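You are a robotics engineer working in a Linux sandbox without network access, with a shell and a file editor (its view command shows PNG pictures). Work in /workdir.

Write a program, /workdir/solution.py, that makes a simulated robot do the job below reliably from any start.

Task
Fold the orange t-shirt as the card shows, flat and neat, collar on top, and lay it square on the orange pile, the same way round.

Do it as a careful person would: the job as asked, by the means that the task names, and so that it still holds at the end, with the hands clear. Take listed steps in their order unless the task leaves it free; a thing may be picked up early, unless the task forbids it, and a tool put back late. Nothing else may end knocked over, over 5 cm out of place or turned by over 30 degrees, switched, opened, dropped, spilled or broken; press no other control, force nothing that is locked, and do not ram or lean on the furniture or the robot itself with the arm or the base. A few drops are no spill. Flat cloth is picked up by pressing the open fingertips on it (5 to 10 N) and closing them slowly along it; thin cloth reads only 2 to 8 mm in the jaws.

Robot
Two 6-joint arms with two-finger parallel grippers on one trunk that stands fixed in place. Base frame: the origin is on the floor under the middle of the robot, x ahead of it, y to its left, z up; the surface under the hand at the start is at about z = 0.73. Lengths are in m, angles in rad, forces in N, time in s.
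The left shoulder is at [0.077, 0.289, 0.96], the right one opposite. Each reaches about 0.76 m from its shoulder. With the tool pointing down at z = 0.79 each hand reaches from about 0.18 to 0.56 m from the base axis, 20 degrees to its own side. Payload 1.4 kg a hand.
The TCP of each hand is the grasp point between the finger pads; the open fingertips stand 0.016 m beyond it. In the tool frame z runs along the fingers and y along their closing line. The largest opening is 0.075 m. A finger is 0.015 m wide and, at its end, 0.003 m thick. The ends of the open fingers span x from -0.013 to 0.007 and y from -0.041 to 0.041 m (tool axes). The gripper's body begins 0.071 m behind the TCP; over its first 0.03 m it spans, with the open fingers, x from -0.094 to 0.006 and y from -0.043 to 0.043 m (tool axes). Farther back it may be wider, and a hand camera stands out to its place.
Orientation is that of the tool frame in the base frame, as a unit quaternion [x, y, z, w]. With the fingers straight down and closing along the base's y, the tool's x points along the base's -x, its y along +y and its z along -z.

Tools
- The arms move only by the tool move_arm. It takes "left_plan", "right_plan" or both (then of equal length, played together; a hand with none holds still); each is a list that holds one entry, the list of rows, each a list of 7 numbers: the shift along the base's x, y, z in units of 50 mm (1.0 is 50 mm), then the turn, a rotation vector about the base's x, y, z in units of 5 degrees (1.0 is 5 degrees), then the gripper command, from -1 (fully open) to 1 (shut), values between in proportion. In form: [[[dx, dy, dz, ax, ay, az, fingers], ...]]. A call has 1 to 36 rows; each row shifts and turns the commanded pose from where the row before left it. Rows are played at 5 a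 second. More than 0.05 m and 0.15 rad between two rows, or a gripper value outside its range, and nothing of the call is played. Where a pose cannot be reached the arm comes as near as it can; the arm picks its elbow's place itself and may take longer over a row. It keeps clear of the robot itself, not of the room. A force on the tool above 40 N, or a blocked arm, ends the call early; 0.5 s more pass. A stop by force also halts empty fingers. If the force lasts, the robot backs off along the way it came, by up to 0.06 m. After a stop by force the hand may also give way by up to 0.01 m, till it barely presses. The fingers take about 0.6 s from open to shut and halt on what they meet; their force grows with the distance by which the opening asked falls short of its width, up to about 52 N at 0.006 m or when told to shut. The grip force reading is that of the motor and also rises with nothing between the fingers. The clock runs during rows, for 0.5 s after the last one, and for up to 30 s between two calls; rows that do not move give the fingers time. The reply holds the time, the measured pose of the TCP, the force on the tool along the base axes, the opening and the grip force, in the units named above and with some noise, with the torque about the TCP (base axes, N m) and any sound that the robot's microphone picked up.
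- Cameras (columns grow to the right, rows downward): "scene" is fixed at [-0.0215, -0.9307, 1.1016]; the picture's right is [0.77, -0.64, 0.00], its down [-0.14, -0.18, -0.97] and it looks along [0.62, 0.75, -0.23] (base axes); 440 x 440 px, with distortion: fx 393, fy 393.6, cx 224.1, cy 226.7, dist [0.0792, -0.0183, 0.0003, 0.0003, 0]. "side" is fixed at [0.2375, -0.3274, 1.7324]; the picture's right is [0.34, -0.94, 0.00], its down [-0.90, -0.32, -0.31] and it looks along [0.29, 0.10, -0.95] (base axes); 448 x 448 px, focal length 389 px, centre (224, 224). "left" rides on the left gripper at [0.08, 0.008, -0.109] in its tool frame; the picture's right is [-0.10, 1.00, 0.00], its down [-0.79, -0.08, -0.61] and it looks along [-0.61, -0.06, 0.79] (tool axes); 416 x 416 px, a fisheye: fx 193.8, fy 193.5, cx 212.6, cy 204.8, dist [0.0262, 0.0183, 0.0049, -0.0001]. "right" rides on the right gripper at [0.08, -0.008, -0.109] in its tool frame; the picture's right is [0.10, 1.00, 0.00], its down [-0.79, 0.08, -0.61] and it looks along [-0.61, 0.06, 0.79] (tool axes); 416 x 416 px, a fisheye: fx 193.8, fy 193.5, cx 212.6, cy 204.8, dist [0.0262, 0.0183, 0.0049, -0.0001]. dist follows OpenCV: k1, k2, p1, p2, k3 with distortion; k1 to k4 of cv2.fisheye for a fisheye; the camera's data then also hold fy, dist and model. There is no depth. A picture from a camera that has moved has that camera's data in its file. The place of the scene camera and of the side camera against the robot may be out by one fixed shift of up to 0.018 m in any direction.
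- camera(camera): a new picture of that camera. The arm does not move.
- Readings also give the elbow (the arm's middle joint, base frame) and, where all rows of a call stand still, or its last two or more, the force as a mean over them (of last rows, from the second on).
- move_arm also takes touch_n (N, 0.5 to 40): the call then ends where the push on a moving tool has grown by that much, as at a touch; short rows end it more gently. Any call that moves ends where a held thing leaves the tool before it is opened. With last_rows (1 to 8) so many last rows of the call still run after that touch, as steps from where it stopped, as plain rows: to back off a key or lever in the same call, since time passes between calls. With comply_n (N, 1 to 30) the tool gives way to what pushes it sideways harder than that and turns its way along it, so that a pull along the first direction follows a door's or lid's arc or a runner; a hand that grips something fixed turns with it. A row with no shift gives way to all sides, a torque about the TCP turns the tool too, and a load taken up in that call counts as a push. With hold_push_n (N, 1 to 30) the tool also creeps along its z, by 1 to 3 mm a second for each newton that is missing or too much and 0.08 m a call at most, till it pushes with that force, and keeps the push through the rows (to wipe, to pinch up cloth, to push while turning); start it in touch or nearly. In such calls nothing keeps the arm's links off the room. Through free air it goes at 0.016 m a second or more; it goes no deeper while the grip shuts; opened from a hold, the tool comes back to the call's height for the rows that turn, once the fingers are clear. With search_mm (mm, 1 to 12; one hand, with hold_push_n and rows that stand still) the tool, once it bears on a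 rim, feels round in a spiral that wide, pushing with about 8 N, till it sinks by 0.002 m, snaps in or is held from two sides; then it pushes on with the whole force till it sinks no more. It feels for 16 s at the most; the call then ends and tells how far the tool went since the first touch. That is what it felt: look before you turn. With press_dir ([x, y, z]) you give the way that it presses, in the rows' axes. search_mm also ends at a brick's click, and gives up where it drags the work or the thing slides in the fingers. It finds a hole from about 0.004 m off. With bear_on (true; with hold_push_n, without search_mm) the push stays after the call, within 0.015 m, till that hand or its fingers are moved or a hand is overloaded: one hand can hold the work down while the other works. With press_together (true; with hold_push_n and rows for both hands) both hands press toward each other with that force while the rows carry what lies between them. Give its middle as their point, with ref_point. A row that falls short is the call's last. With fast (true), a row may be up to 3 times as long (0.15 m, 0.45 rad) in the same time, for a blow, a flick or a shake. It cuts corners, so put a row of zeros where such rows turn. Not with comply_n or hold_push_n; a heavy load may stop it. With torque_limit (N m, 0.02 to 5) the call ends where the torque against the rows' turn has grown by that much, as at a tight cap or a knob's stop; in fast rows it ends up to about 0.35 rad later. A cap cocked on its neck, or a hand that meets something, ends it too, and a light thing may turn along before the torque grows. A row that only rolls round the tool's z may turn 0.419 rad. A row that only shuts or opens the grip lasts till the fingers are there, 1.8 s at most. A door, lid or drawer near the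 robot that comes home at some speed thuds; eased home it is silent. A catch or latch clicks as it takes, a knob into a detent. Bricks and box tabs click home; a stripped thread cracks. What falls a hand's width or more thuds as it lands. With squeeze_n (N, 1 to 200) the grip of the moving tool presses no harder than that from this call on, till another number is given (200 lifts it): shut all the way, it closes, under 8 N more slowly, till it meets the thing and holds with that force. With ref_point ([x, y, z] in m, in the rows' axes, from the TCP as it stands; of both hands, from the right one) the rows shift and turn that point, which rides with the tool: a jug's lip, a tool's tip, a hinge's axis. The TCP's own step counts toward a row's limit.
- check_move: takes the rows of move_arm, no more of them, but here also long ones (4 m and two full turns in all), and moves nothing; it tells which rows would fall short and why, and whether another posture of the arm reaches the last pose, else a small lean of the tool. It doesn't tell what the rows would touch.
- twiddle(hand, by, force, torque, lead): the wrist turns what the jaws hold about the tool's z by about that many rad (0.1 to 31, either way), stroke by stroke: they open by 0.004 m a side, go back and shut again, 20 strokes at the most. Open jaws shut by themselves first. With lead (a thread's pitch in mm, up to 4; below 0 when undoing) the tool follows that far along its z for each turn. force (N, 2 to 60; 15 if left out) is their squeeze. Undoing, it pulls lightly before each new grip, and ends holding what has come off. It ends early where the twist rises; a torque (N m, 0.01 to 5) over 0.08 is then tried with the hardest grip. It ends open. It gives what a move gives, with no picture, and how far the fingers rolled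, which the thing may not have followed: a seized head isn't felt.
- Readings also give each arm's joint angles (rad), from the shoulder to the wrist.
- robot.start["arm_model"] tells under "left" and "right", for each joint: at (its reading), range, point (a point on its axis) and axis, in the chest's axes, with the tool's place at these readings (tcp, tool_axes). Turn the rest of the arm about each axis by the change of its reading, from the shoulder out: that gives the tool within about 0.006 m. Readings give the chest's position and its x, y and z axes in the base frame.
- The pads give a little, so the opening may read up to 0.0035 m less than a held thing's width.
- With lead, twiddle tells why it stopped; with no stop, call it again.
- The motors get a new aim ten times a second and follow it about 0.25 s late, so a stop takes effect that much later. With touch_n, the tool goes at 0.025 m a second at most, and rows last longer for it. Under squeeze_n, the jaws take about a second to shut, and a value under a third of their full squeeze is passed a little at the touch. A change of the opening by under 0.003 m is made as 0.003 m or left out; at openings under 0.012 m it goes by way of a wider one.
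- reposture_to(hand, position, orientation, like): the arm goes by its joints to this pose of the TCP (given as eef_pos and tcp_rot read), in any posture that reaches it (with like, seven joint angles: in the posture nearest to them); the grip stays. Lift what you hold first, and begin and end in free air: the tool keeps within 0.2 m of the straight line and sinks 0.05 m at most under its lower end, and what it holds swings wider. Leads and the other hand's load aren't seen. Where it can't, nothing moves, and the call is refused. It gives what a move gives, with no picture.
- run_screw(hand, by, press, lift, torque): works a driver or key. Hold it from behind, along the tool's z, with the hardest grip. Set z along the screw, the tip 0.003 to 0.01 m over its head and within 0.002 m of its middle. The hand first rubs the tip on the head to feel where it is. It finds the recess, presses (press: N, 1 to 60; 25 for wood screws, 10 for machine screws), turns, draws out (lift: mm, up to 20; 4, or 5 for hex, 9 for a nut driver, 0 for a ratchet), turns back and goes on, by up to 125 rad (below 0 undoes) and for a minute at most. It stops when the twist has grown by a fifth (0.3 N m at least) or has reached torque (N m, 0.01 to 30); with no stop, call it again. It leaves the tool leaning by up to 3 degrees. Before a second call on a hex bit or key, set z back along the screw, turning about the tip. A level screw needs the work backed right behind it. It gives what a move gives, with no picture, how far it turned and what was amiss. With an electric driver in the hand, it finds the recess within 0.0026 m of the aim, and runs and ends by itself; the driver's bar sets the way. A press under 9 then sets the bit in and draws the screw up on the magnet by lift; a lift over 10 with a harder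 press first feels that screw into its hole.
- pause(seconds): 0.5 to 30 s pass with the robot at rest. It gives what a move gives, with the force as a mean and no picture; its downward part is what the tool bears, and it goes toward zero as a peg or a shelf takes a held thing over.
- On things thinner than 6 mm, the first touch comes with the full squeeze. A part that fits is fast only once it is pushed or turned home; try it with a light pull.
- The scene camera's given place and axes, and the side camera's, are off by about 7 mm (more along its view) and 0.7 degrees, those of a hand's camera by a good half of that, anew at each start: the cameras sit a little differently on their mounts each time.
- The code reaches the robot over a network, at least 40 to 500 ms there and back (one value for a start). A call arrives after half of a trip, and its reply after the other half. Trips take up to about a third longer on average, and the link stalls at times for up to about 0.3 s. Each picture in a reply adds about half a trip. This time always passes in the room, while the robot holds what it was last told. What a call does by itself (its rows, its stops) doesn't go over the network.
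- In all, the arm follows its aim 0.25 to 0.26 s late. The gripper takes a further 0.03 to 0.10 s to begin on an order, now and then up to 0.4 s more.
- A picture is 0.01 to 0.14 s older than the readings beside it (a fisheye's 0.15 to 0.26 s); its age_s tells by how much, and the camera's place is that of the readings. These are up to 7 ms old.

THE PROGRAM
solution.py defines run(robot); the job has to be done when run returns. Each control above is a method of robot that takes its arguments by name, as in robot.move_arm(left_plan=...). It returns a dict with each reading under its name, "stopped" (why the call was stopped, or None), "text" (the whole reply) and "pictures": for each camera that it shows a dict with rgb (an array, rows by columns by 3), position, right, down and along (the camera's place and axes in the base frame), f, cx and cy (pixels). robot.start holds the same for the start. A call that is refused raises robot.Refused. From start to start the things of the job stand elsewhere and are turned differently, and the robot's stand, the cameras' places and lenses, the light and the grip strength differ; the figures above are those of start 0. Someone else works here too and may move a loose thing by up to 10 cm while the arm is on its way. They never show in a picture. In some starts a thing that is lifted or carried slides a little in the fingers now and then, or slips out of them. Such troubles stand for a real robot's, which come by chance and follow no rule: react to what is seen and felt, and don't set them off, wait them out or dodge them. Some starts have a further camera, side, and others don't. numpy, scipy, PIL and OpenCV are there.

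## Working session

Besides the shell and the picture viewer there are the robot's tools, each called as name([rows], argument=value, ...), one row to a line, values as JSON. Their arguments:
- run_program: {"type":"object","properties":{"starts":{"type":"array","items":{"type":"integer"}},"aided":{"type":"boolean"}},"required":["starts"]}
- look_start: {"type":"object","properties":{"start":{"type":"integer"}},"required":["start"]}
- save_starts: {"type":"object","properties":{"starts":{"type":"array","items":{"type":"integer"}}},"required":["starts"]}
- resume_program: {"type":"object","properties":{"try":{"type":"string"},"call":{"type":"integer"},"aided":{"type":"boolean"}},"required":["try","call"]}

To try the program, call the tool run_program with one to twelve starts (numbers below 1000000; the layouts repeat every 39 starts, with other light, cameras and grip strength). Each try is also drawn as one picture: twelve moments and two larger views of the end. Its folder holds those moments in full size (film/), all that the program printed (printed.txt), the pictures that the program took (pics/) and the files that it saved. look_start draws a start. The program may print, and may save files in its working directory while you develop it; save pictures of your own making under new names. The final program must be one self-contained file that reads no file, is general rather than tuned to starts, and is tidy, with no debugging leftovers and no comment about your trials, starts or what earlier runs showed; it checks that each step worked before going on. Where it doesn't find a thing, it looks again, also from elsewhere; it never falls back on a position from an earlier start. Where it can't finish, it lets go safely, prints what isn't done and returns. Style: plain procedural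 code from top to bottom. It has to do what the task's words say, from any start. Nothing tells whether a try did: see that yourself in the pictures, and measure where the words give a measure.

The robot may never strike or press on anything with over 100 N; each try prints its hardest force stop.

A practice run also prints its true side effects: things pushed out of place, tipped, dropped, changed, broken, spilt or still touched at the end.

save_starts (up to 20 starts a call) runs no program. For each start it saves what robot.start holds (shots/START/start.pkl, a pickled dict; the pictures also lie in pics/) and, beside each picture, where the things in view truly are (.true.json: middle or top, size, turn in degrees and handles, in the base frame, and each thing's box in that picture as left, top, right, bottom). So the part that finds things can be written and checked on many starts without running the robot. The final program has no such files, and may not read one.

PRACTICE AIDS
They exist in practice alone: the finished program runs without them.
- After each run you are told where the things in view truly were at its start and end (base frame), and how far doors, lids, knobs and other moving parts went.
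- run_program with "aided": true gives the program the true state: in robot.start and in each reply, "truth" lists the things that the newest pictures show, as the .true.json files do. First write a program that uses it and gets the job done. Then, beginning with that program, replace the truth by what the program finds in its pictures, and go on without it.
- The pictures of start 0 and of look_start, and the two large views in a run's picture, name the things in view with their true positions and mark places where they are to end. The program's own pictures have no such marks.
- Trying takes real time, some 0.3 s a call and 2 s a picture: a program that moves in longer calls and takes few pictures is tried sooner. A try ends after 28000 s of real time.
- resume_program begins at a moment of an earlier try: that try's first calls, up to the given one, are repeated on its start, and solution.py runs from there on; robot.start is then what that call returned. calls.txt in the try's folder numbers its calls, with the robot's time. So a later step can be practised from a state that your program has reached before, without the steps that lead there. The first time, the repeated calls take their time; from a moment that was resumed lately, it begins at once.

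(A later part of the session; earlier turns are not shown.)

```bash
cd /workdir && ls && cat src/a_core.py
```

```text
dev
pics
runs
shots
solution.py
src
src_014
src_022
start0
"""Fold the orange t-shirt as the card shows and lay it on the orange pile."""
import re
from types import SimpleNamespace

import cv2
import numpy as np
from scipy.optimize import least_squares
from scipy.spatial.transform import Rotation as Rot

HANDS = ('left', 'right')
SIDE = {'left': 1, 'right': -1}
UP = np.array([0.0, 0.0, 1.0])
TABLE = 0.73
CLOTH = 0.003

# The arm: link lengths, and the wrist's centre and the fingertips in the tool frame.
SHOULDER_OUT, UPPER_ARM, FOREARM, WRIST_LINK, ELBOW_OFFSET = 0.02, 0.264, 0.2524, 0.074, 0.24
WRIST = np.array([-0.044, 0.0, -0.1666])
TIP = np.array([0.003, 0.0, 0.016])
OPEN_TIPS = np.array([[0.006, -0.0393, 0.016], [0.006, 0.0393, 0.016]])
BODY = np.array([[x, y, -0.075] for x in (-0.094, 0.006) for y in (-0.043, 0.043)])
PLATE = 0.165, 0.89
WIDEST = 0.075
STIFFNESS = np.array([80, 80, 80, 20, 10, 10])
FRICTION = np.radians([0.3, 1.05, 0.85, 0.75, 0.5, 0.65])

# Half of the flat shirt's outline: along it from the middle of the hem, and across it.
HALF = [(0, 0.182), (0.296, 0.182), (0.282, 0.221), (0.383, 0.285), (0.451, 0.169),
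        (0.489, 0.07), (0.5, 0.059), (0.489, 0.037)]
NECK, MIDDLE = 0.484, (0.25, 0)
OUTLINE = np.array(HALF + [(NECK, 0)] + [(x, -y) for x, y in HALF[::-1]])

# The outlines on the way to the card's size (LENGTH is from the fold to the neck), and the pile's.
HALF_WIDTH, LENGTH = 0.1015, 0.241
ONE_SIDE_IN = np.vstack([[(0, HALF_WIDTH + 0.002), (0.474, HALF_WIDTH + 0.002)], OUTLINE[5:]])
STRIP = np.vstack([[(0, HALF_WIDTH), (0.474, HALF_WIDTH)], OUTLINE[5:12], [(0.474, -HALF_WIDTH), (0, -HALF_WIDTH)]])
SQUARE = np.array([(-1, 1), (1, 1), (1, -1), (-1, -1)])
PACKET, PILE = SQUARE * [0.123, 0.1035], SQUARE * [0.1145, 0.102]
PILE_RIM, PILE_TOP = TABLE + 0.03, TABLE + 0.041

# What the jaws read at the least on cloth, and on both halves of the packet.
HELD, BOTH_HALVES = 0.0012, 0.0035

# The turn-over: the cloth that the jaws gather, where along the pile the hands begin and where that cloth should end,
# the hands' height at the end, and how much further the left hand goes than the right.
PLEAT, LAY_START, LAY_END, LAY_HEIGHT, SKEW = 0.06, -0.152, 0.13, PILE_TOP + 0.023, 0.012
HEM_END = 0.768

# The postures from which the flat shirt is seen: place of the left hand, yaw, tilt and the tilt's bearing.
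POSTURES = ((0.31, 0.12, 0.84, 0, 0, 0), (0.43, 0.16, 0.86, 45, 12, -20), (0.56, 0.17, 1.05, 0, 50, -10),
            (0.58, 0.13, 0.86, -15, 35, -15), (0.46, 0.24, 0.88, -45, 0, 0), (0.31, 0.17, 0.87, -95, 0, 0),
            (0.42, 0.19, 0.97, -90, 15, -90))

# An arm's error: six joint offsets, four joints' sag per N m, a shift, and its camera's mount.
ERROR_MEAN = np.r_[0, -0.032, 0.04, 0, 0, 0, 0.0012, -0.0036, 0.0128, 0.018, 0, 0, 0.0025, 0, 0, 0, 0, -0.002, 0]
ERROR_SPREAD = np.r_[0.015, 0.025, 0.025, 0.06, 0.03, 0.04, 0.002, 0.002, 0.005, 0.008, 0.004, 0.008, 0.005,
                     [0.004] * 3, [0.006] * 3]

S = SimpleNamespace()


class Failed(Exception):
    """A step did not work and cannot be made good."""


    """A step has to begin anew, with a fresh look."""


# ---------------------------------------------------------------- the arms

def unit(v):
    return np.asarray(v, float) / max(np.linalg.norm(v), 1e-9)


def turn(rotvec):
    return Rot.from_rotvec(rotvec).as_matrix()


def rotvec(matrix):
    return Rot.from_matrix(matrix).as_rotvec()


def tool(yaw=0.0, tilt=0.0, toward=0.0):
    """Fingers down and closing along y, turned by yaw, then tilted to point toward a bearing (degrees)."""
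    a = np.radians(toward)
    lean = turn(np.radians(tilt) * np.array([np.sin(a), -np.cos(a), 0]))
    return lean @ turn(np.radians(yaw) * UP) @ np.diag([-1.0, 1.0, -1.0])


def bearing(hand, point):
    """The direction from the arm's base to a point, in degrees."""
    d = np.asarray(point)[:2] - S.base[hand][:2]
    return np.degrees(np.arctan2(d[1], d[0]))


def chain(hand, p, R):
    """The joints' places and axes at a TCP pose, and the room left to the arm's limits (m)."""
    wrist = p + R @ WRIST
    out = unit((wrist - S.base[hand]) * [1, 1, 0])
    pitch = np.cross(UP, out)
    link = unit(R[:, 2] - (R[:, 2] @ pitch) * pitch)
    shoulder = S.base[hand] + SHOULDER_OUT * out
    fourth = wrist - WRIST_LINK * link
    d = fourth - shoulder
    span = np.linalg.norm(d)
    cosine = (UPPER_ARM ** 2 + span ** 2 - FOREARM ** 2) / (2 * UPPER_ARM * span)
    rise = np.arctan2(d[2], d @ out) + np.arccos(np.clip(cosine, -1, 1))
    elbow = shoulder + UPPER_ARM * (np.cos(rise) * out + np.sin(rise) * UP)
    fore = unit(fourth - elbow)
    bend = np.arctan2(np.cross(fore, link) @ pitch, fore @ link) - ELBOW_OFFSET
    across = np.cross(pitch, link)
    roll = np.arccos(np.clip(R[:, 0] @ across, -1, 1))
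    room = min(UPPER_ARM + FOREARM - span, 0.15 * (1.536 - abs(bend)), 0.15 * (2.059 - roll))
    points = np.array([S.base[hand], shoulder, elbow, fourth, wrist, wrist])
    return points, np.array([UP, pitch, pitch, pitch, across, R[:, 2]]), room


def joint_basis(hand, p, R):
    """How each joint's offset and sag shifts and turns the tool at this pose (6 x 10)."""
    points, axes, _ = chain(hand, p, R)
    twists = np.hstack([np.cross(axes, p - points), axes])
    centres = np.array([(points[1] + points[2]) / 2, (points[2] + points[3]) / 2, points[4],
                        p + R @ [-0.04, 0, -0.08]])
    weights = -9.81 * np.outer([1.3, 1.0, 0.85, 0.7], UP)
    loads = [np.cross(centres[j - 1:] - points[j], weights[j - 1:]).sum(0) @ axes[j] for j in range(1, 5)]
    return np.vstack([twists, twists[1:5] * np.array(loads)[:, None]]).T


def error_basis(hand, p, R):
    """The same, with shifts counted from the middle of the work, and a free shift (6 x 13)."""
    return np.hstack([joint_basis(hand, p, R) - S.middle[hand], np.eye(6, 3)])


def true_pose(hand, p, R):
    """Where the fingertips really are when the TCP reads p, R."""
    e = error_basis(hand, p, R) @ S.error[hand][:13]
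    R = turn(e[3:]) @ R
    return p + e[:3] + R @ TIP, R


def read_pose(hand, tip, R):
    """What the TCP has to read for the fingertips to be at tip, R."""
    p, Q = np.asarray(tip, float) - R @ TIP, R
    for _ in range(2):
        e = error_basis(hand, p, Q) @ S.error[hand][:13]
        p, Q = np.asarray(tip) - R @ TIP - e[:3], turn(-e[3:]) @ R
    return p, Q


def room(hand, tip, R):
    """What a pose leaves to the arm's limits and, for the hand's body, wrist and camera, to the table and the robot."""
    parts = tip + (np.vstack([BODY, WRIST, S.mount[hand][0]]) - TIP) @ R.T
    clear = np.minimum(parts[:, 2] - TABLE, np.maximum(parts[:, 0] - PLATE[0], parts[:, 2] - PLATE[1]))
    return min(chain(hand, *read_pose(hand, tip, R))[2], (clear - [0, 0, 0, 0, 0.04, 0.02]).min())


def reachable(hand, tip, R, axes=None):
    """The orientation nearest to R in which the fingertips reach a place with room to spare."""
    axes = [[np.cos(a), np.sin(a), 0] for a in np.radians(np.arange(0, 360, 30))] if axes is None else axes
    best = room(hand, tip, R), R
    for angle in np.radians(np.arange(3, 76, 3)):
        if best[0] < 0.018:
            options = [turn(angle * np.asarray(axis)) @ R for axis in axes]
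            best = max([best] + [(room(hand, tip, Q), Q) for Q in options], key=lambda option: option[0])
    return best[1]


def reading(hand):
    return np.array(S.now[hand + '_eef_pos']), Rot.from_quat(S.now[hand + '_tcp_rot']).as_matrix()


def where(hand):
    return true_pose(hand, *reading(hand))


def width(hand):
    return S.now[hand + '_grip_width']


def begin(robot):
    S.robot, S.now, S.expected = robot, robot.start, None
    S.base, S.middle, S.mount, S.error, S.aim, S.opening, S.goal = ({} for _ in range(7))
    for hand in HANDS:
        model, picture = robot.start['arm_model'][hand], robot.start['pictures'][hand]
        S.base[hand] = np.array([*model['point'][0][:2], model['point'][1][2]]) + robot.start['chest position']
        S.middle[hand] = joint_basis(hand, np.array([0.35, 0.15 * SIDE[hand], 0.85]), tool())
        S.middle[hand][3:] = 0
        p, R = reading(hand)
        S.mount[hand] = R.T @ (picture['position'] - p), R.T @ camera_axes(picture)
        S.error[hand] = ERROR_MEAN * 0
        S.aim[hand] = p, R
        S.opening[hand] = WIDEST
        S.goal[hand] = (*where(hand), WIDEST, 0.0)


def play(steps, fast=False):
    """Send each hand's list of (TCP place, orientation, opening) as rows. One stop is passed over, a second is not."""
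    todo, stops = list(zip(*steps.values())), 0
    while todo:
        rows, owners = {hand: [] for hand in steps}, []
        for index, poses in enumerate(todo):
            shifts = [np.r_[(p - S.aim[hand][0]) / 0.05, np.degrees(rotvec(R @ S.aim[hand][1].T)) / 5]
                      for hand, (p, R, _) in zip(steps, poses)]
            size = max(max(np.linalg.norm(d[:3]) / 0.99, np.linalg.norm(d[3:]) / 1.7) for d in shifts)
            parts = 1 + int(size / (3 if fast else 1))
            if len(owners) + parts > 36:
                break
            owners += [index] * parts
            for hand, shift, (p, R, opening) in zip(steps, shifts, poses):
                rows[hand] += [[*map(float, shift / parts), float(np.clip(1 - 2 * opening / WIDEST, -1, 1))]] * parts
                S.aim[hand], S.opening[hand] = (p, R), opening
        S.now = S.robot.move_arm(fast=fast, **{hand + '_plan': [rows[hand]] for hand in steps})
        for hand in steps:
            if S.now['stopped'] or hand + ' hand out of reach' in S.now['text']:
                S.aim[hand] = reading(hand)
        stopped = re.search(r'stopped in row (\d+)', S.now['text'])
        if stopped and 'left the tool' not in S.now['text']:
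            stops += 1
        if stops > 1:
            raise Failed('an arm was stopped: ' + S.now['stopped'])
        todo = todo[owners[min(int(stopped.group(1)), len(owners)) - 1] + 1 if stopped else owners[-1] + 1:]


def jacobian(hand, p, R):
    points, axes, _ = chain(hand, p, R)
    return np.hstack([np.cross(axes, p - points), axes]).T


def joint_change(hand, old, new):
    """The change of the joint angles between two TCP poses that lie close together."""
    twist = np.r_[new[0] - old[0], rotvec(new[1] @ old[1].T)]
    return np.linalg.lstsq(jacobian(hand, *old), twist, rcond=1e-3)[0]


def give(hand, p, R, push):
    """How far the joints give way when the fingertips push down with a force."""
    points, axes, _ = chain(hand, p, R)
    return -push * np.cross(axes, p + R @ TIP - points)[:, 2] / STIFFNESS


def move(paths, speed=0.22, rest=0):
    """Lead the fingertips through waypoints (place, orientation, opening, push); None keeps the last one's."""
    at, last, lead, bounds, steps = {}, {}, {}, {}, {}
    for hand in paths:
        at[hand], last[hand], steps[hand] = (*where(hand), S.opening[hand], S.goal[hand][3]), reading(hand), []
        lead[hand] = joint_change(hand, last[hand], S.aim[hand]) - give(hand, *last[hand], S.goal[hand][3])
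        bounds[hand] = np.clip(lead[hand], -1.6 * FRICTION, -FRICTION), np.clip(lead[hand], FRICTION, 1.6 * FRICTION)
    for waypoints in zip(*paths.values()):
        for hand, given in zip(paths, waypoints):
            tip, R, opening, push = (old if new is None else np.asarray(new, float)
                                     for old, new in zip(S.goal[hand], (*given, None, None, None)))
            S.goal[hand] = tip, reachable(hand, tip, R), opening, push
        spin = {hand: rotvec(S.goal[hand][1] @ at[hand][1].T) for hand in paths}
        count = int(np.ceil(max(max(np.linalg.norm(S.goal[hand][0] - at[hand][0]) / (0.2 * speed),
                                    np.linalg.norm(spin[hand]) / max(0.13, 0.4 * speed),
                                    abs(S.goal[hand][3] - at[hand][3]) / 4.1, 1) for hand in paths)))
        for hand in paths:
            (p0, R0, w0, f0), (p1, _, w1, f1) = at[hand], S.goal[hand]
            for t in np.arange(1, count + 1) / count:
                p, R = read_pose(hand, p0 + t * (p1 - p0), turn(t * spin[hand]) @ R0)
                lead[hand] = np.clip(lead[hand] + 2 * joint_change(hand, last[hand], (p, R)), *bounds[hand])
                ahead = jacobian(hand, p, R) @ (lead[hand] + give(hand, p, R, f0 + t * (f1 - f0)))
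                steps[hand].append((p + ahead[:3], turn(ahead[3:]) @ R, float(w0 + t * (w1 - w0))))
                last[hand] = p, R
            at[hand] = S.goal[hand]
    for hand in paths:
        steps[hand] += steps[hand][-1:] * rest
    play(steps, speed > 0.25)


def settle(hands, tolerance=0.003, tries=2):
    """Work off what the soft joints leave between the fingertips and their goals."""
    for _ in range(tries):
        off = [hand for hand in hands if np.linalg.norm(where(hand)[0] - S.goal[hand][0]) > tolerance]
        if off:
            move({hand: [S.goal[hand]] for hand in off}, rest=1)


# ---------------------------------------------------------------- the cameras

def camera_axes(picture):
    return np.array([picture['right'], picture['down'], picture['along']]).T


def lens_angle(picture, t):
    k = picture['dist']
    return 1 + t ** 2 * (k[0] + t ** 2 * (k[1] + t ** 2 * (k[2] + t ** 2 * k[3])))


def rays(picture, pixels):
    """Directions in the camera's frame through the pixels of a hand's fisheye."""
    d = (np.asarray(pixels, float) - [picture['cx'], picture['cy']]) / [picture['f'], picture['fy']]
    r = np.maximum(np.linalg.norm(d, axis=-1), 1e-9)
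    t = r.copy()
    for _ in range(15):
        t = r / lens_angle(picture, t)
    return np.concatenate([d * (np.sin(t) / r)[..., None], np.cos(t)[..., None]], -1)


def pixels(picture, d):
    """Pixels of directions in the camera's frame."""
    r = np.maximum(np.hypot(d[..., 0], d[..., 1]), 1e-9)
    t = np.minimum(np.arctan2(r, d[..., 2]), 1.7)
    scale = (t * lens_angle(picture, t) / r)[..., None]
    return d[..., :2] * scale * [picture['f'], picture['fy']] + [picture['cx'], picture['cy']]


def orange(rgb):
    """How orange each pixel is: 0 for the table, 1 for cloth."""
    r, g, b = np.moveaxis(rgb.astype(np.float32), -1, 0)
    return np.clip(np.minimum.reduce([((r - b) / (r + 8) - 0.25) / 0.5, (r - 35) / 30, (r / (g + 1) - 1.0) / 0.3]), 0, 1)


def make_view(hand, picture):
    """A hand's picture with its cloth, what the robot hides of the table, and the cloth's rim."""
    rgb = picture['rgb']
    cloth = orange(rgb)
    rows, columns = np.indices(cloth.shape)
    hidden = ((rgb.max(-1) < 75) & (cloth < 0.3)).astype(np.uint8)
    hidden = cv2.dilate(cv2.morphologyEx(hidden, cv2.MORPH_OPEN, np.ones((2, 2))), np.ones((7, 7))) > 0
    hidden |= np.hypot(columns - picture['cx'], rows - picture['cy']) > 1.11 * picture['f']
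    hidden[:3] = hidden[-3:] = hidden[:, :3] = hidden[:, -3:] = True
    fine = (cv2.resize(cloth, None, fx=4, fy=4, interpolation=cv2.INTER_LINEAR) > 0.5).astype(np.uint8)
    contours = cv2.findContours(fine, cv2.RETR_EXTERNAL, cv2.CHAIN_APPROX_NONE)[0]
    rim = np.vstack([np.zeros((0, 2))] + [(c[::8, 0] + 0.5) / 4 for c in contours if cv2.contourArea(c) > 16 * 60])
    rim = rim[~hidden[rim[:, 1].astype(int), rim[:, 0].astype(int)]]
    R = camera_axes(picture) @ S.mount[hand][1].T
    R = Rot.from_matrix(R).as_matrix()
    p = picture['position'] - R @ S.mount[hand][0]
    return SimpleNamespace(hand=hand, picture=picture, cloth=cloth, hidden=hidden, rim=rays(picture, rim),
                           p=p, R=R, basis=error_basis(hand, p, R))


def take(*hands):
    return [make_view(hand, S.robot.camera(camera=hand)['pictures'][hand]) for hand in hands]


def mount(hand, error):
    return S.mount[hand][0] + error[13:16], turn(error[16:19]) @ S.mount[hand][1]


def eye(view, error=None):
    """The true place and axes of the camera that took a view."""
    error = S.error[view.hand] if error is None else error
    e = view.basis @ error[:13]
    R = turn(e[3:]) @ view.R
    place, axes = mount(view.hand, error)
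    return view.p + e[:3] + R @ place, R @ axes


def on_plane(place, directions, z):
    """Where rays meet a level plane, and how many radians of the view a metre there fills."""
    down = np.maximum(-directions[:, 2], 0.05)
    distance = (place[2] - z) / down
    return place[:2] + directions[:, :2] * distance[:, None], np.minimum(1, 1.5 * down) / distance


def rim_points(view, z=TABLE + CLOTH):
    place, axes = eye(view)
    return on_plane(place, view.rim @ axes.T, z)


def sample(view, image, points):
    """An image of the view looked up at points of the room (rows x columns x 3)."""
    place, axes = eye(view)
    uv = pixels(view.picture, (points - place) @ axes).astype(np.float32) - 0.5
    return cv2.remap(image, uv[..., 0], uv[..., 1], cv2.INTER_LINEAR, borderMode=cv2.BORDER_REPLICATE)


def plan_view(views, xy, z=TABLE + CLOTH):
    """For a grid of points on a level plane: how orange the views show them, and whether any shows them."""
    points = np.concatenate([xy, np.full(xy.shape[:2] + (1,), z)], -1)
    total, weight = np.zeros(xy.shape[:2]), np.zeros(xy.shape[:2])
    for view in views:
        d = points - eye(view)[0]
        w = (1 - sample(view, view.hidden.astype(np.float32), points)) * (d[..., 2] / (d ** 2).sum(-1)) ** 4
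        total += w * sample(view, view.cloth, points)
        weight += w
    return total / np.maximum(weight, 1e-9), weight > 1e-3


def grid(x0, x1, y0, y1, step):
    return np.stack(np.meshgrid(np.arange(x0, x1, step), np.arange(y0, y1, step), indexing='ij'), -1)


# ---------------------------------------------------------------- the flat shirt, and the arms' errors

def spin2(angle):
    return np.array([[np.cos(angle), -np.sin(angle)], [np.sin(angle), np.cos(angle)]])


def placed(frame, local):
    """Points of a frame (x, y, angle) on the table, in the base frame."""
    return np.asarray(local, float) @ spin2(frame[2]).T + frame[:2]


def local_to(frame, points):
    return (np.asarray(points, float) - frame[:2]) @ spin2(frame[2])


def outline_distance(outline, points):
    """Signed distance of points from an outline; below 0 inside."""
    edges = np.roll(outline, -1, 0) - outline
    dx, dy = points[:, :1] - outline[:, 0], points[:, 1:] - outline[:, 1]
    t = np.clip((dx * edges[:, 0] + dy * edges[:, 1]) / (edges ** 2).sum(1), 0, 1)
    distance = np.sqrt(((dx - t * edges[:, 0]) ** 2 + (dy - t * edges[:, 1]) ** 2).min(1))
    crossed = ((dy < 0) != (dy < edges[:, 1])) & ((dx * edges[:, 1] - dy * edges[:, 0]) * edges[:, 1] < 0)
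    return np.where(crossed.sum(1) % 2, -distance, distance)


def spot(views, outline, angles, z=TABLE + CLOTH, allowed=None):
    """The frame in which an outline best covers the orange in the views, and how well it does."""
    step, middle = 0.01, (outline.min(0) + outline.max(0)) / 2
    xy, patch = grid(-0.3, 1.2, -1.1, 1.0, step), grid(-0.4, 0.4001, -0.4, 0.4001, step)
    cloth, seen = plan_view(views, xy, z)
    evidence = np.where(seen, 2 * cloth - 1, 0).astype(np.float32)
    centres = xy[40:-40, 40:-40]
    best = (-np.inf, None)
    for angle in angles:
        d = outline_distance(outline, patch.reshape(-1, 2) @ spin2(angle) + middle).reshape(patch.shape[:2])
        template = np.where(d < 0, 1, np.where(d < 0.04, -1, 0)).astype(np.float32)
        score = cv2.matchTemplate(evidence, template, cv2.TM_CCORR) / np.abs(template).sum()
        if allowed:
            score[~allowed(centres)] = -1
        i, j = np.unravel_index(score.argmax(), score.shape)
        if score[i, j] > best[0]:
            best = score[i, j], np.r_[centres[i, j] - spin2(angle) @ middle, angle]
    return best[1], best[0]


def rim_of(views, z):
    """The cloth's rim on a level plane as the views show it from fairly near."""
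    points, fill = map(np.concatenate, zip(*[rim_points(view, z) for view in views]))
    return points[fill > 1.5]


def refine(points, outline, frame):
    """The frame in which an outline fits the rim points near it best."""
    for gate in (0.03, 0.015):
        near = points[np.abs(outline_distance(outline, local_to(frame, points))) < gate]
        if len(near) > 20:
            frame = least_squares(lambda f: outline_distance(outline, local_to(f, near)), frame,
                                  loss='cauchy', f_scale=gate / 5, x_scale=[1, 1, 4]).x
    return frame


def edge(points, a, b, gate=0.03):
    """The two ends of the straight edge that the rim shows near the line from a to b."""
    a, b = np.asarray(a, float), np.asarray(b, float)
    along = unit(b - a)
    across = np.array([-along[1], along[0]])
    t, d = (points - a) @ along / np.linalg.norm(b - a), (points - a) @ across
    near = (t > 0) & (t < 1) & (np.abs(d) < gate)
    if near.sum() < 8:
        return np.array([a, b])
    t, d = t[near], d[near]
    ends = least_squares(lambda e: np.r_[e[0] + t * (e[1] - e[0]) - d, 0.2 * (e[1] - e[0])], [np.median(d)] * 2,
                         loss='cauchy', f_scale=0.003).x
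    return np.array([a + ends[0] * across, b + ends[1] * across])


def find_fingertips(view):
    """The pixels of the two open fingertips in a view."""
    place, axes = S.mount[view.hand]
    found = []
    for u, v in np.round(pixels(view.picture, (OPEN_TIPS - place) @ axes)).astype(int):
        window = cv2.resize(view.picture['rgb'][v - 20:v + 20, u - 20:u + 20], None, fx=4, fy=4,
                            interpolation=cv2.INTER_CUBIC).max(-1).astype(float)
        dark = window < 0.5 * (np.percentile(window, 3) + np.percentile(window, 40))
        labels = cv2.connectedComponents(dark.astype(np.uint8))[1]
        rows, columns = np.nonzero(labels == np.bincount(np.r_[0, labels[-1][labels[-1] > 0]]).argmax())
        found.append(np.array([columns[rows <= rows.min() + 3].mean() + 0.5, rows.min()]) / 4 + [u - 20, v - 20])
    return np.array(found)


def calibrate(views, frame):
    """Fit both arms' errors and the shirt's frame so that the views agree; return these and each view's miss."""
    tips = {hand: np.median([find_fingertips(v) for v in views if v.hand == hand], 0) for hand in HANDS}
    lens = {v.hand: v.picture for v in views}
    size = len(ERROR_MEAN)

    def errors(x):
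        return dict(zip(HANDS, ERROR_MEAN + x[3:].reshape(2, size) * ERROR_SPREAD))

    def misses(x, rims):
        error, out = errors(x), []
        for view, rim in zip(views, rims):
            place, axes = eye(view, error[view.hand])
            points, fill = on_plane(place, rim @ axes.T, TABLE + CLOTH)
            out.append(np.array([outline_distance(OUTLINE, local_to(frame + 0.02 * x[:3], points)), np.minimum(0.3 * fill, 1.5)]))
        return out

    def residuals(x, rims, weights, scale):
        miss = np.hstack(misses(x, rims))[0] * weights
        out = [np.sign(miss) * np.sqrt(np.log1p((miss / scale) ** 2)) * scale / max(scale, 0.004), x[3:]]
        for hand, error in errors(x).items():
            place, axes = mount(hand, error)
            out.append((pixels(lens[hand], (OPEN_TIPS - place) @ axes) - tips[hand]).ravel() / 0.5)
        return np.concatenate(out)

    x = np.zeros(3 + 2 * size)
    everything = [view.rim for view in views]
    for gate, scale, stride in ((0.09, 0.025, 6), (0.08, 0.015, 5), (0.04, 0.008, 4), (0.02, 0.004, 3), (0.012, 0.002, 2)):
        rims = [rim[(np.abs(miss) < gate) & (weight > 0.35)][::stride]
                for rim, (miss, weight) in zip(everything, misses(x, everything))]
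        x = least_squares(residuals, x, args=(rims, np.hstack(misses(x, rims))[1], scale), max_nfev=10).x
    left = [np.abs(miss * weight)[np.abs(miss) < 0.04] for miss, weight in misses(x, everything)]
    return frame + 0.02 * x[:3], errors(x), np.array([np.median(m) if len(m) > 20 else np.nan for m in left])
```

```bash
cd /workdir && cat src/b_hands.py
```

```text
# ---------------------------------------------------------------- looking

def at_height(xy, z):
    return np.array([xy[0], xy[1], z])


def point(frame, u, v, z):
    return at_height(placed(frame, [u, v]), z)


def direction(frame, u, v):
    return at_height(spin2(frame[2]) @ [u, v], 0)


def frame_at(centre, angle, local_centre):
    return np.r_[np.asarray(centre) - spin2(angle) @ local_centre, angle]


def crossing(one, other):
    """Where two lines, each given by two points, cross."""
    (a, b), (c, d) = np.asarray(one, float), np.asarray(other, float)
    return a + np.linalg.solve(np.array([b - a, c - d]).T, c - a)[0] * (b - a)


def beside(line, u):
    """How far across its frame a line lies at u."""
    return crossing(line, [(u, 0), (u, 1)])[1]


def facing(hand, lean=0.0, yaw=0.0):
    """Closing along x with the camera outboard, leaning toward the other hand, then turned by yaw (degrees)."""
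    return tool(yaw - 90 * SIDE[hand], lean, yaw - 90 * SIDE[hand])


def tilted(R, degrees, onward):
    """R, tilted so that the fingers point that much further onward."""
    return turn(np.radians(degrees) * np.cross(onward, UP)) @ R


def raised(hand, z=0.82):
    """A waypoint straight above the fingertips."""
    return at_height(where(hand)[0], max(where(hand)[0][2], z)), None, None, 0


def survey():
    """Look at the flat shirt from many postures and learn the arms' errors from it; return its frame and the views."""
    for x, z in ((0.36, 0.99), (0.44, 1.05), (0.32, 1.08)):
        move({hand: [((x, 0.17 * s, z), tool(0, 10), WIDEST)] for hand, s in SIDE.items()}, rest=3)
        views = take(*HANDS)
        frame, cover = spot(views, OUTLINE, np.radians(np.arange(-180, 180, 6)))
        if cover < 0.35:
            continue
        middle = np.clip(placed(frame, MIDDLE)[1], -0.1, 0.1)
        for x, y, z, yaw, tilt, toward in POSTURES:
            move({hand: [((x, middle + s * y, z), tool(s * yaw, tilt, s * toward))] for hand, s in SIDE.items()},
                 rest=3)
            views += take(*HANDS)
        frame, errors, misses = calibrate(views, frame)
        if np.sum(~(misses < 0.003)) < 2:
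            S.error = errors
            return frame, views
    raise Failed('no flat shirt was found')


def look(centre):
    """Pictures of both hands from above a place on the table."""
    x = np.clip(centre[0], 0.3, 0.5)
    move({hand: [raised(hand), ((x, centre[1] + 0.19 * s, 0.97), facing(hand, 15), WIDEST)]
          for hand, s in SIDE.items()}, speed=0.24, rest=3)
    return take(*HANDS)


def near(centre, radius):
    return lambda xy: np.linalg.norm(xy - centre, axis=-1) < radius


def find(outline, guess, z):
    """Look for the shirt, of this outline, around a guess; return its frame and its rim in that frame."""
    centre, views = placed(guess, (outline.min(0) + outline.max(0)) / 2), []
    for aside in ((0, 0), (-0.08, 0.06), (0.04, -0.08)):
        views += look(centre + aside)
        frame, cover = spot(views, outline, guess[2] + np.radians(np.arange(-40, 41, 4)), z, near(centre, 0.15))
        if cover > 0.65:
            rim = rim_of(views, z)
            frame = refine(rim, outline, frame)
            rim = local_to(frame, rim)
            S.expected = outline, frame, z
            return frame, rim[np.abs(outline_distance(outline, rim)) < 0.06]
    raise Failed('the shirt does not lie in the shape that it should have')


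def look_right(places):
    """Pictures of the right hand, pointing down, from above these (place, yaw)."""
    views = []
    for xy, yaw in places:
        move({'right': [raised('right', 0.9), (at_height(xy, 0.985), tool(yaw), WIDEST)]}, rest=3)
        views += take('right')
    return views


def find_pile(views, shirt, radius):
    """The frame of the pile, which lies beyond a radius from the shirt; more pictures are taken where need be."""
    def apart(xy):
        return ~near(shirt, radius)(xy)

    for more in ([], [((0.36, -0.3), 0), ((0.4, -0.45), 0)], [((0.5, -0.35), -60), ((0.3, -0.5), -90)]):
        views = views + look_right(more)
        frame, cover = spot(views, PILE, np.radians(np.arange(-44, 45, 4)), PILE_RIM, apart)
        if cover > 0.45:
            return refine(rim_of(views, PILE_RIM), PILE, frame)
    raise Failed('the pile was not found')


def agreement(views, outline, frame, z):
    """The share of the table beside an outline's edges, close to the hands, that the views show as it should be."""
    xy = grid(0.1, 0.9, -0.7, 0.7, 0.007)
    cloth, seen = plan_view(views, xy, z)
    use = seen & np.any([near(view.p[:2], 0.13)(xy) for view in views], 0)
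    d = outline_distance(outline, local_to(frame, xy[use]))
    right = ((cloth[use] > 0.5) == (d < 0))[(np.abs(d) > 0.015) & (np.abs(d) < 0.06)]
    return right.mean() if len(right) > 50 else 1.0


# ---------------------------------------------------------------- handling cloth

def paths(*poses):
    """Each hand's waypoints out of a sequence of poses of both."""
    return {hand: [pose[hand] for pose in poses] for hand in poses[0]}


def touch_down(grips, opening, push):
    """Set the fingertips down at their (place, orientation) and press, unless the shirt has moved since the look."""
    move({hand: [(tip + 0.08 * UP, R, opening, 0)] for hand, (tip, R) in grips.items()}, rest=2)
    if S.expected and agreement(take(*grips), *S.expected) < 0.9:
        raise Again('the shirt was not where it had been seen')
    S.expected = None
    move({hand: [(tip + z * UP,) for z in (0.035, 0.018, 0.013)] for hand, (tip, R) in grips.items()}, rest=1)
    settle(grips, 0.004, 1)
    if any(np.linalg.norm(where(hand)[0] - tip - 0.013 * UP) > 0.02 for hand, (tip, R) in grips.items()):
        raise Again('a hand did not get to the cloth')
    move({hand: [(tip + 0.006 * UP,), (tip,), (None, None, None, push)] for hand, (tip, R) in grips.items()}, rest=1)


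def holding(least=HELD):
    return all(width(hand) > least for hand in HANDS)


def check_hold():
    if not holding():
        raise Failed('the shirt slipped out of the fingers')


def pinch(grips, opening, push=7, least=HELD):
    """Press the open fingertips on the cloth, close them slowly along it, and lift a little."""
    touch_down(grips, opening, push)
    play({hand: [(S.aim[hand][0] - 0.0004 * (k % 2) * UP, S.aim[hand][1], (1 - t) * opening)
                 for k, t in enumerate((0.2, 0.4, 0.6, 0.8, 1, 1, 1), 1)] for hand in grips})
    tips = {hand: where(hand)[0] for hand in grips}
    move({hand: [(tip, None, 0, 2), (tip + 0.002 * UP, None, 0, 0), (tip + 0.006 * UP,), (tip + 0.018 * UP,)]
          for hand, tip in tips.items()}, rest=1)
    if not holding(least):
        move({hand: [(tip + 0.006 * UP,), (None, None, opening / 2), (None, None, opening), (tip + 0.04 * UP,)]
              for hand, tip in tips.items()}, speed=0.1)
        raise Again('the fingers did not get hold of the cloth')


def grip_span():
    """The place midway between the hands, and half their distance."""
    left, right = where('left')[0][:2], where('right')[0][:2]
    return (left + right) / 2, np.linalg.norm(left - right) / 2


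def let_go(onward, opening, sweep):
    """Open with the trailing finger at rest, let it sweep the pinched edge onward, and lift the fingers clear."""
    ways = {}
    for hand in HANDS:
        tip, R = S.goal[hand][:2]
        aside = R[:, 1] * np.sign(R[:, 1] @ onward) * opening / 2
        for angle in np.radians(np.arange(0, 80, 5)):
            end = tip + aside + (turn(SIDE[hand] * angle * UP) * (sweep + opening / 2) - np.eye(3) * opening / 2) @ onward
            if room(hand, end, reachable(hand, end, R)) > 0.002:
                break
        ways[hand] = [(tip + t * aside, R, t * opening, 0) for t in (0.35, 0.7, 1)]
        ways[hand] += [(end + z * UP,) for z in (0, 0.01, 0.06)]
    move(ways, speed=0.09)


def slide(frame, middle, stops, spots, z, lean=0.0):
    """Slide the cloth under shut fingertips at its spots (place, orientation), its middle going through stops."""
    def pose(hand, at):
        place, R = spots[hand]
        return point(at, *place, z), tilted(turn((at[2] - frame[2]) * UP) @ R, lean, [0, -SIDE[hand], 0])

    touch_down({hand: pose(hand, frame) for hand in spots}, 0, 4)
    last, frames = np.r_[placed(frame, middle), frame[2]], []
    for stop in np.array(stops):
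        count = int(np.ceil(abs(stop[2] - last[2]) / 0.125 + 0.001))
        frames += [frame_at((x, y), angle, middle) for x, y, angle in np.linspace(last, stop, count + 1)[1:]]
        last = stop
    move({hand: [pose(hand, at) for at in frames] for hand in spots}, speed=0.18, rest=1)
    tips = {hand: at_height(where(hand)[0], z) for hand in spots}
    move({hand: [(tip + 0.005 * UP, None, None, 0), (tip + 0.04 * UP,), (tip + [0, 0.05 * SIDE[hand], 0.07],)]
          for hand, tip in tips.items()})
    return frames[-1]
```

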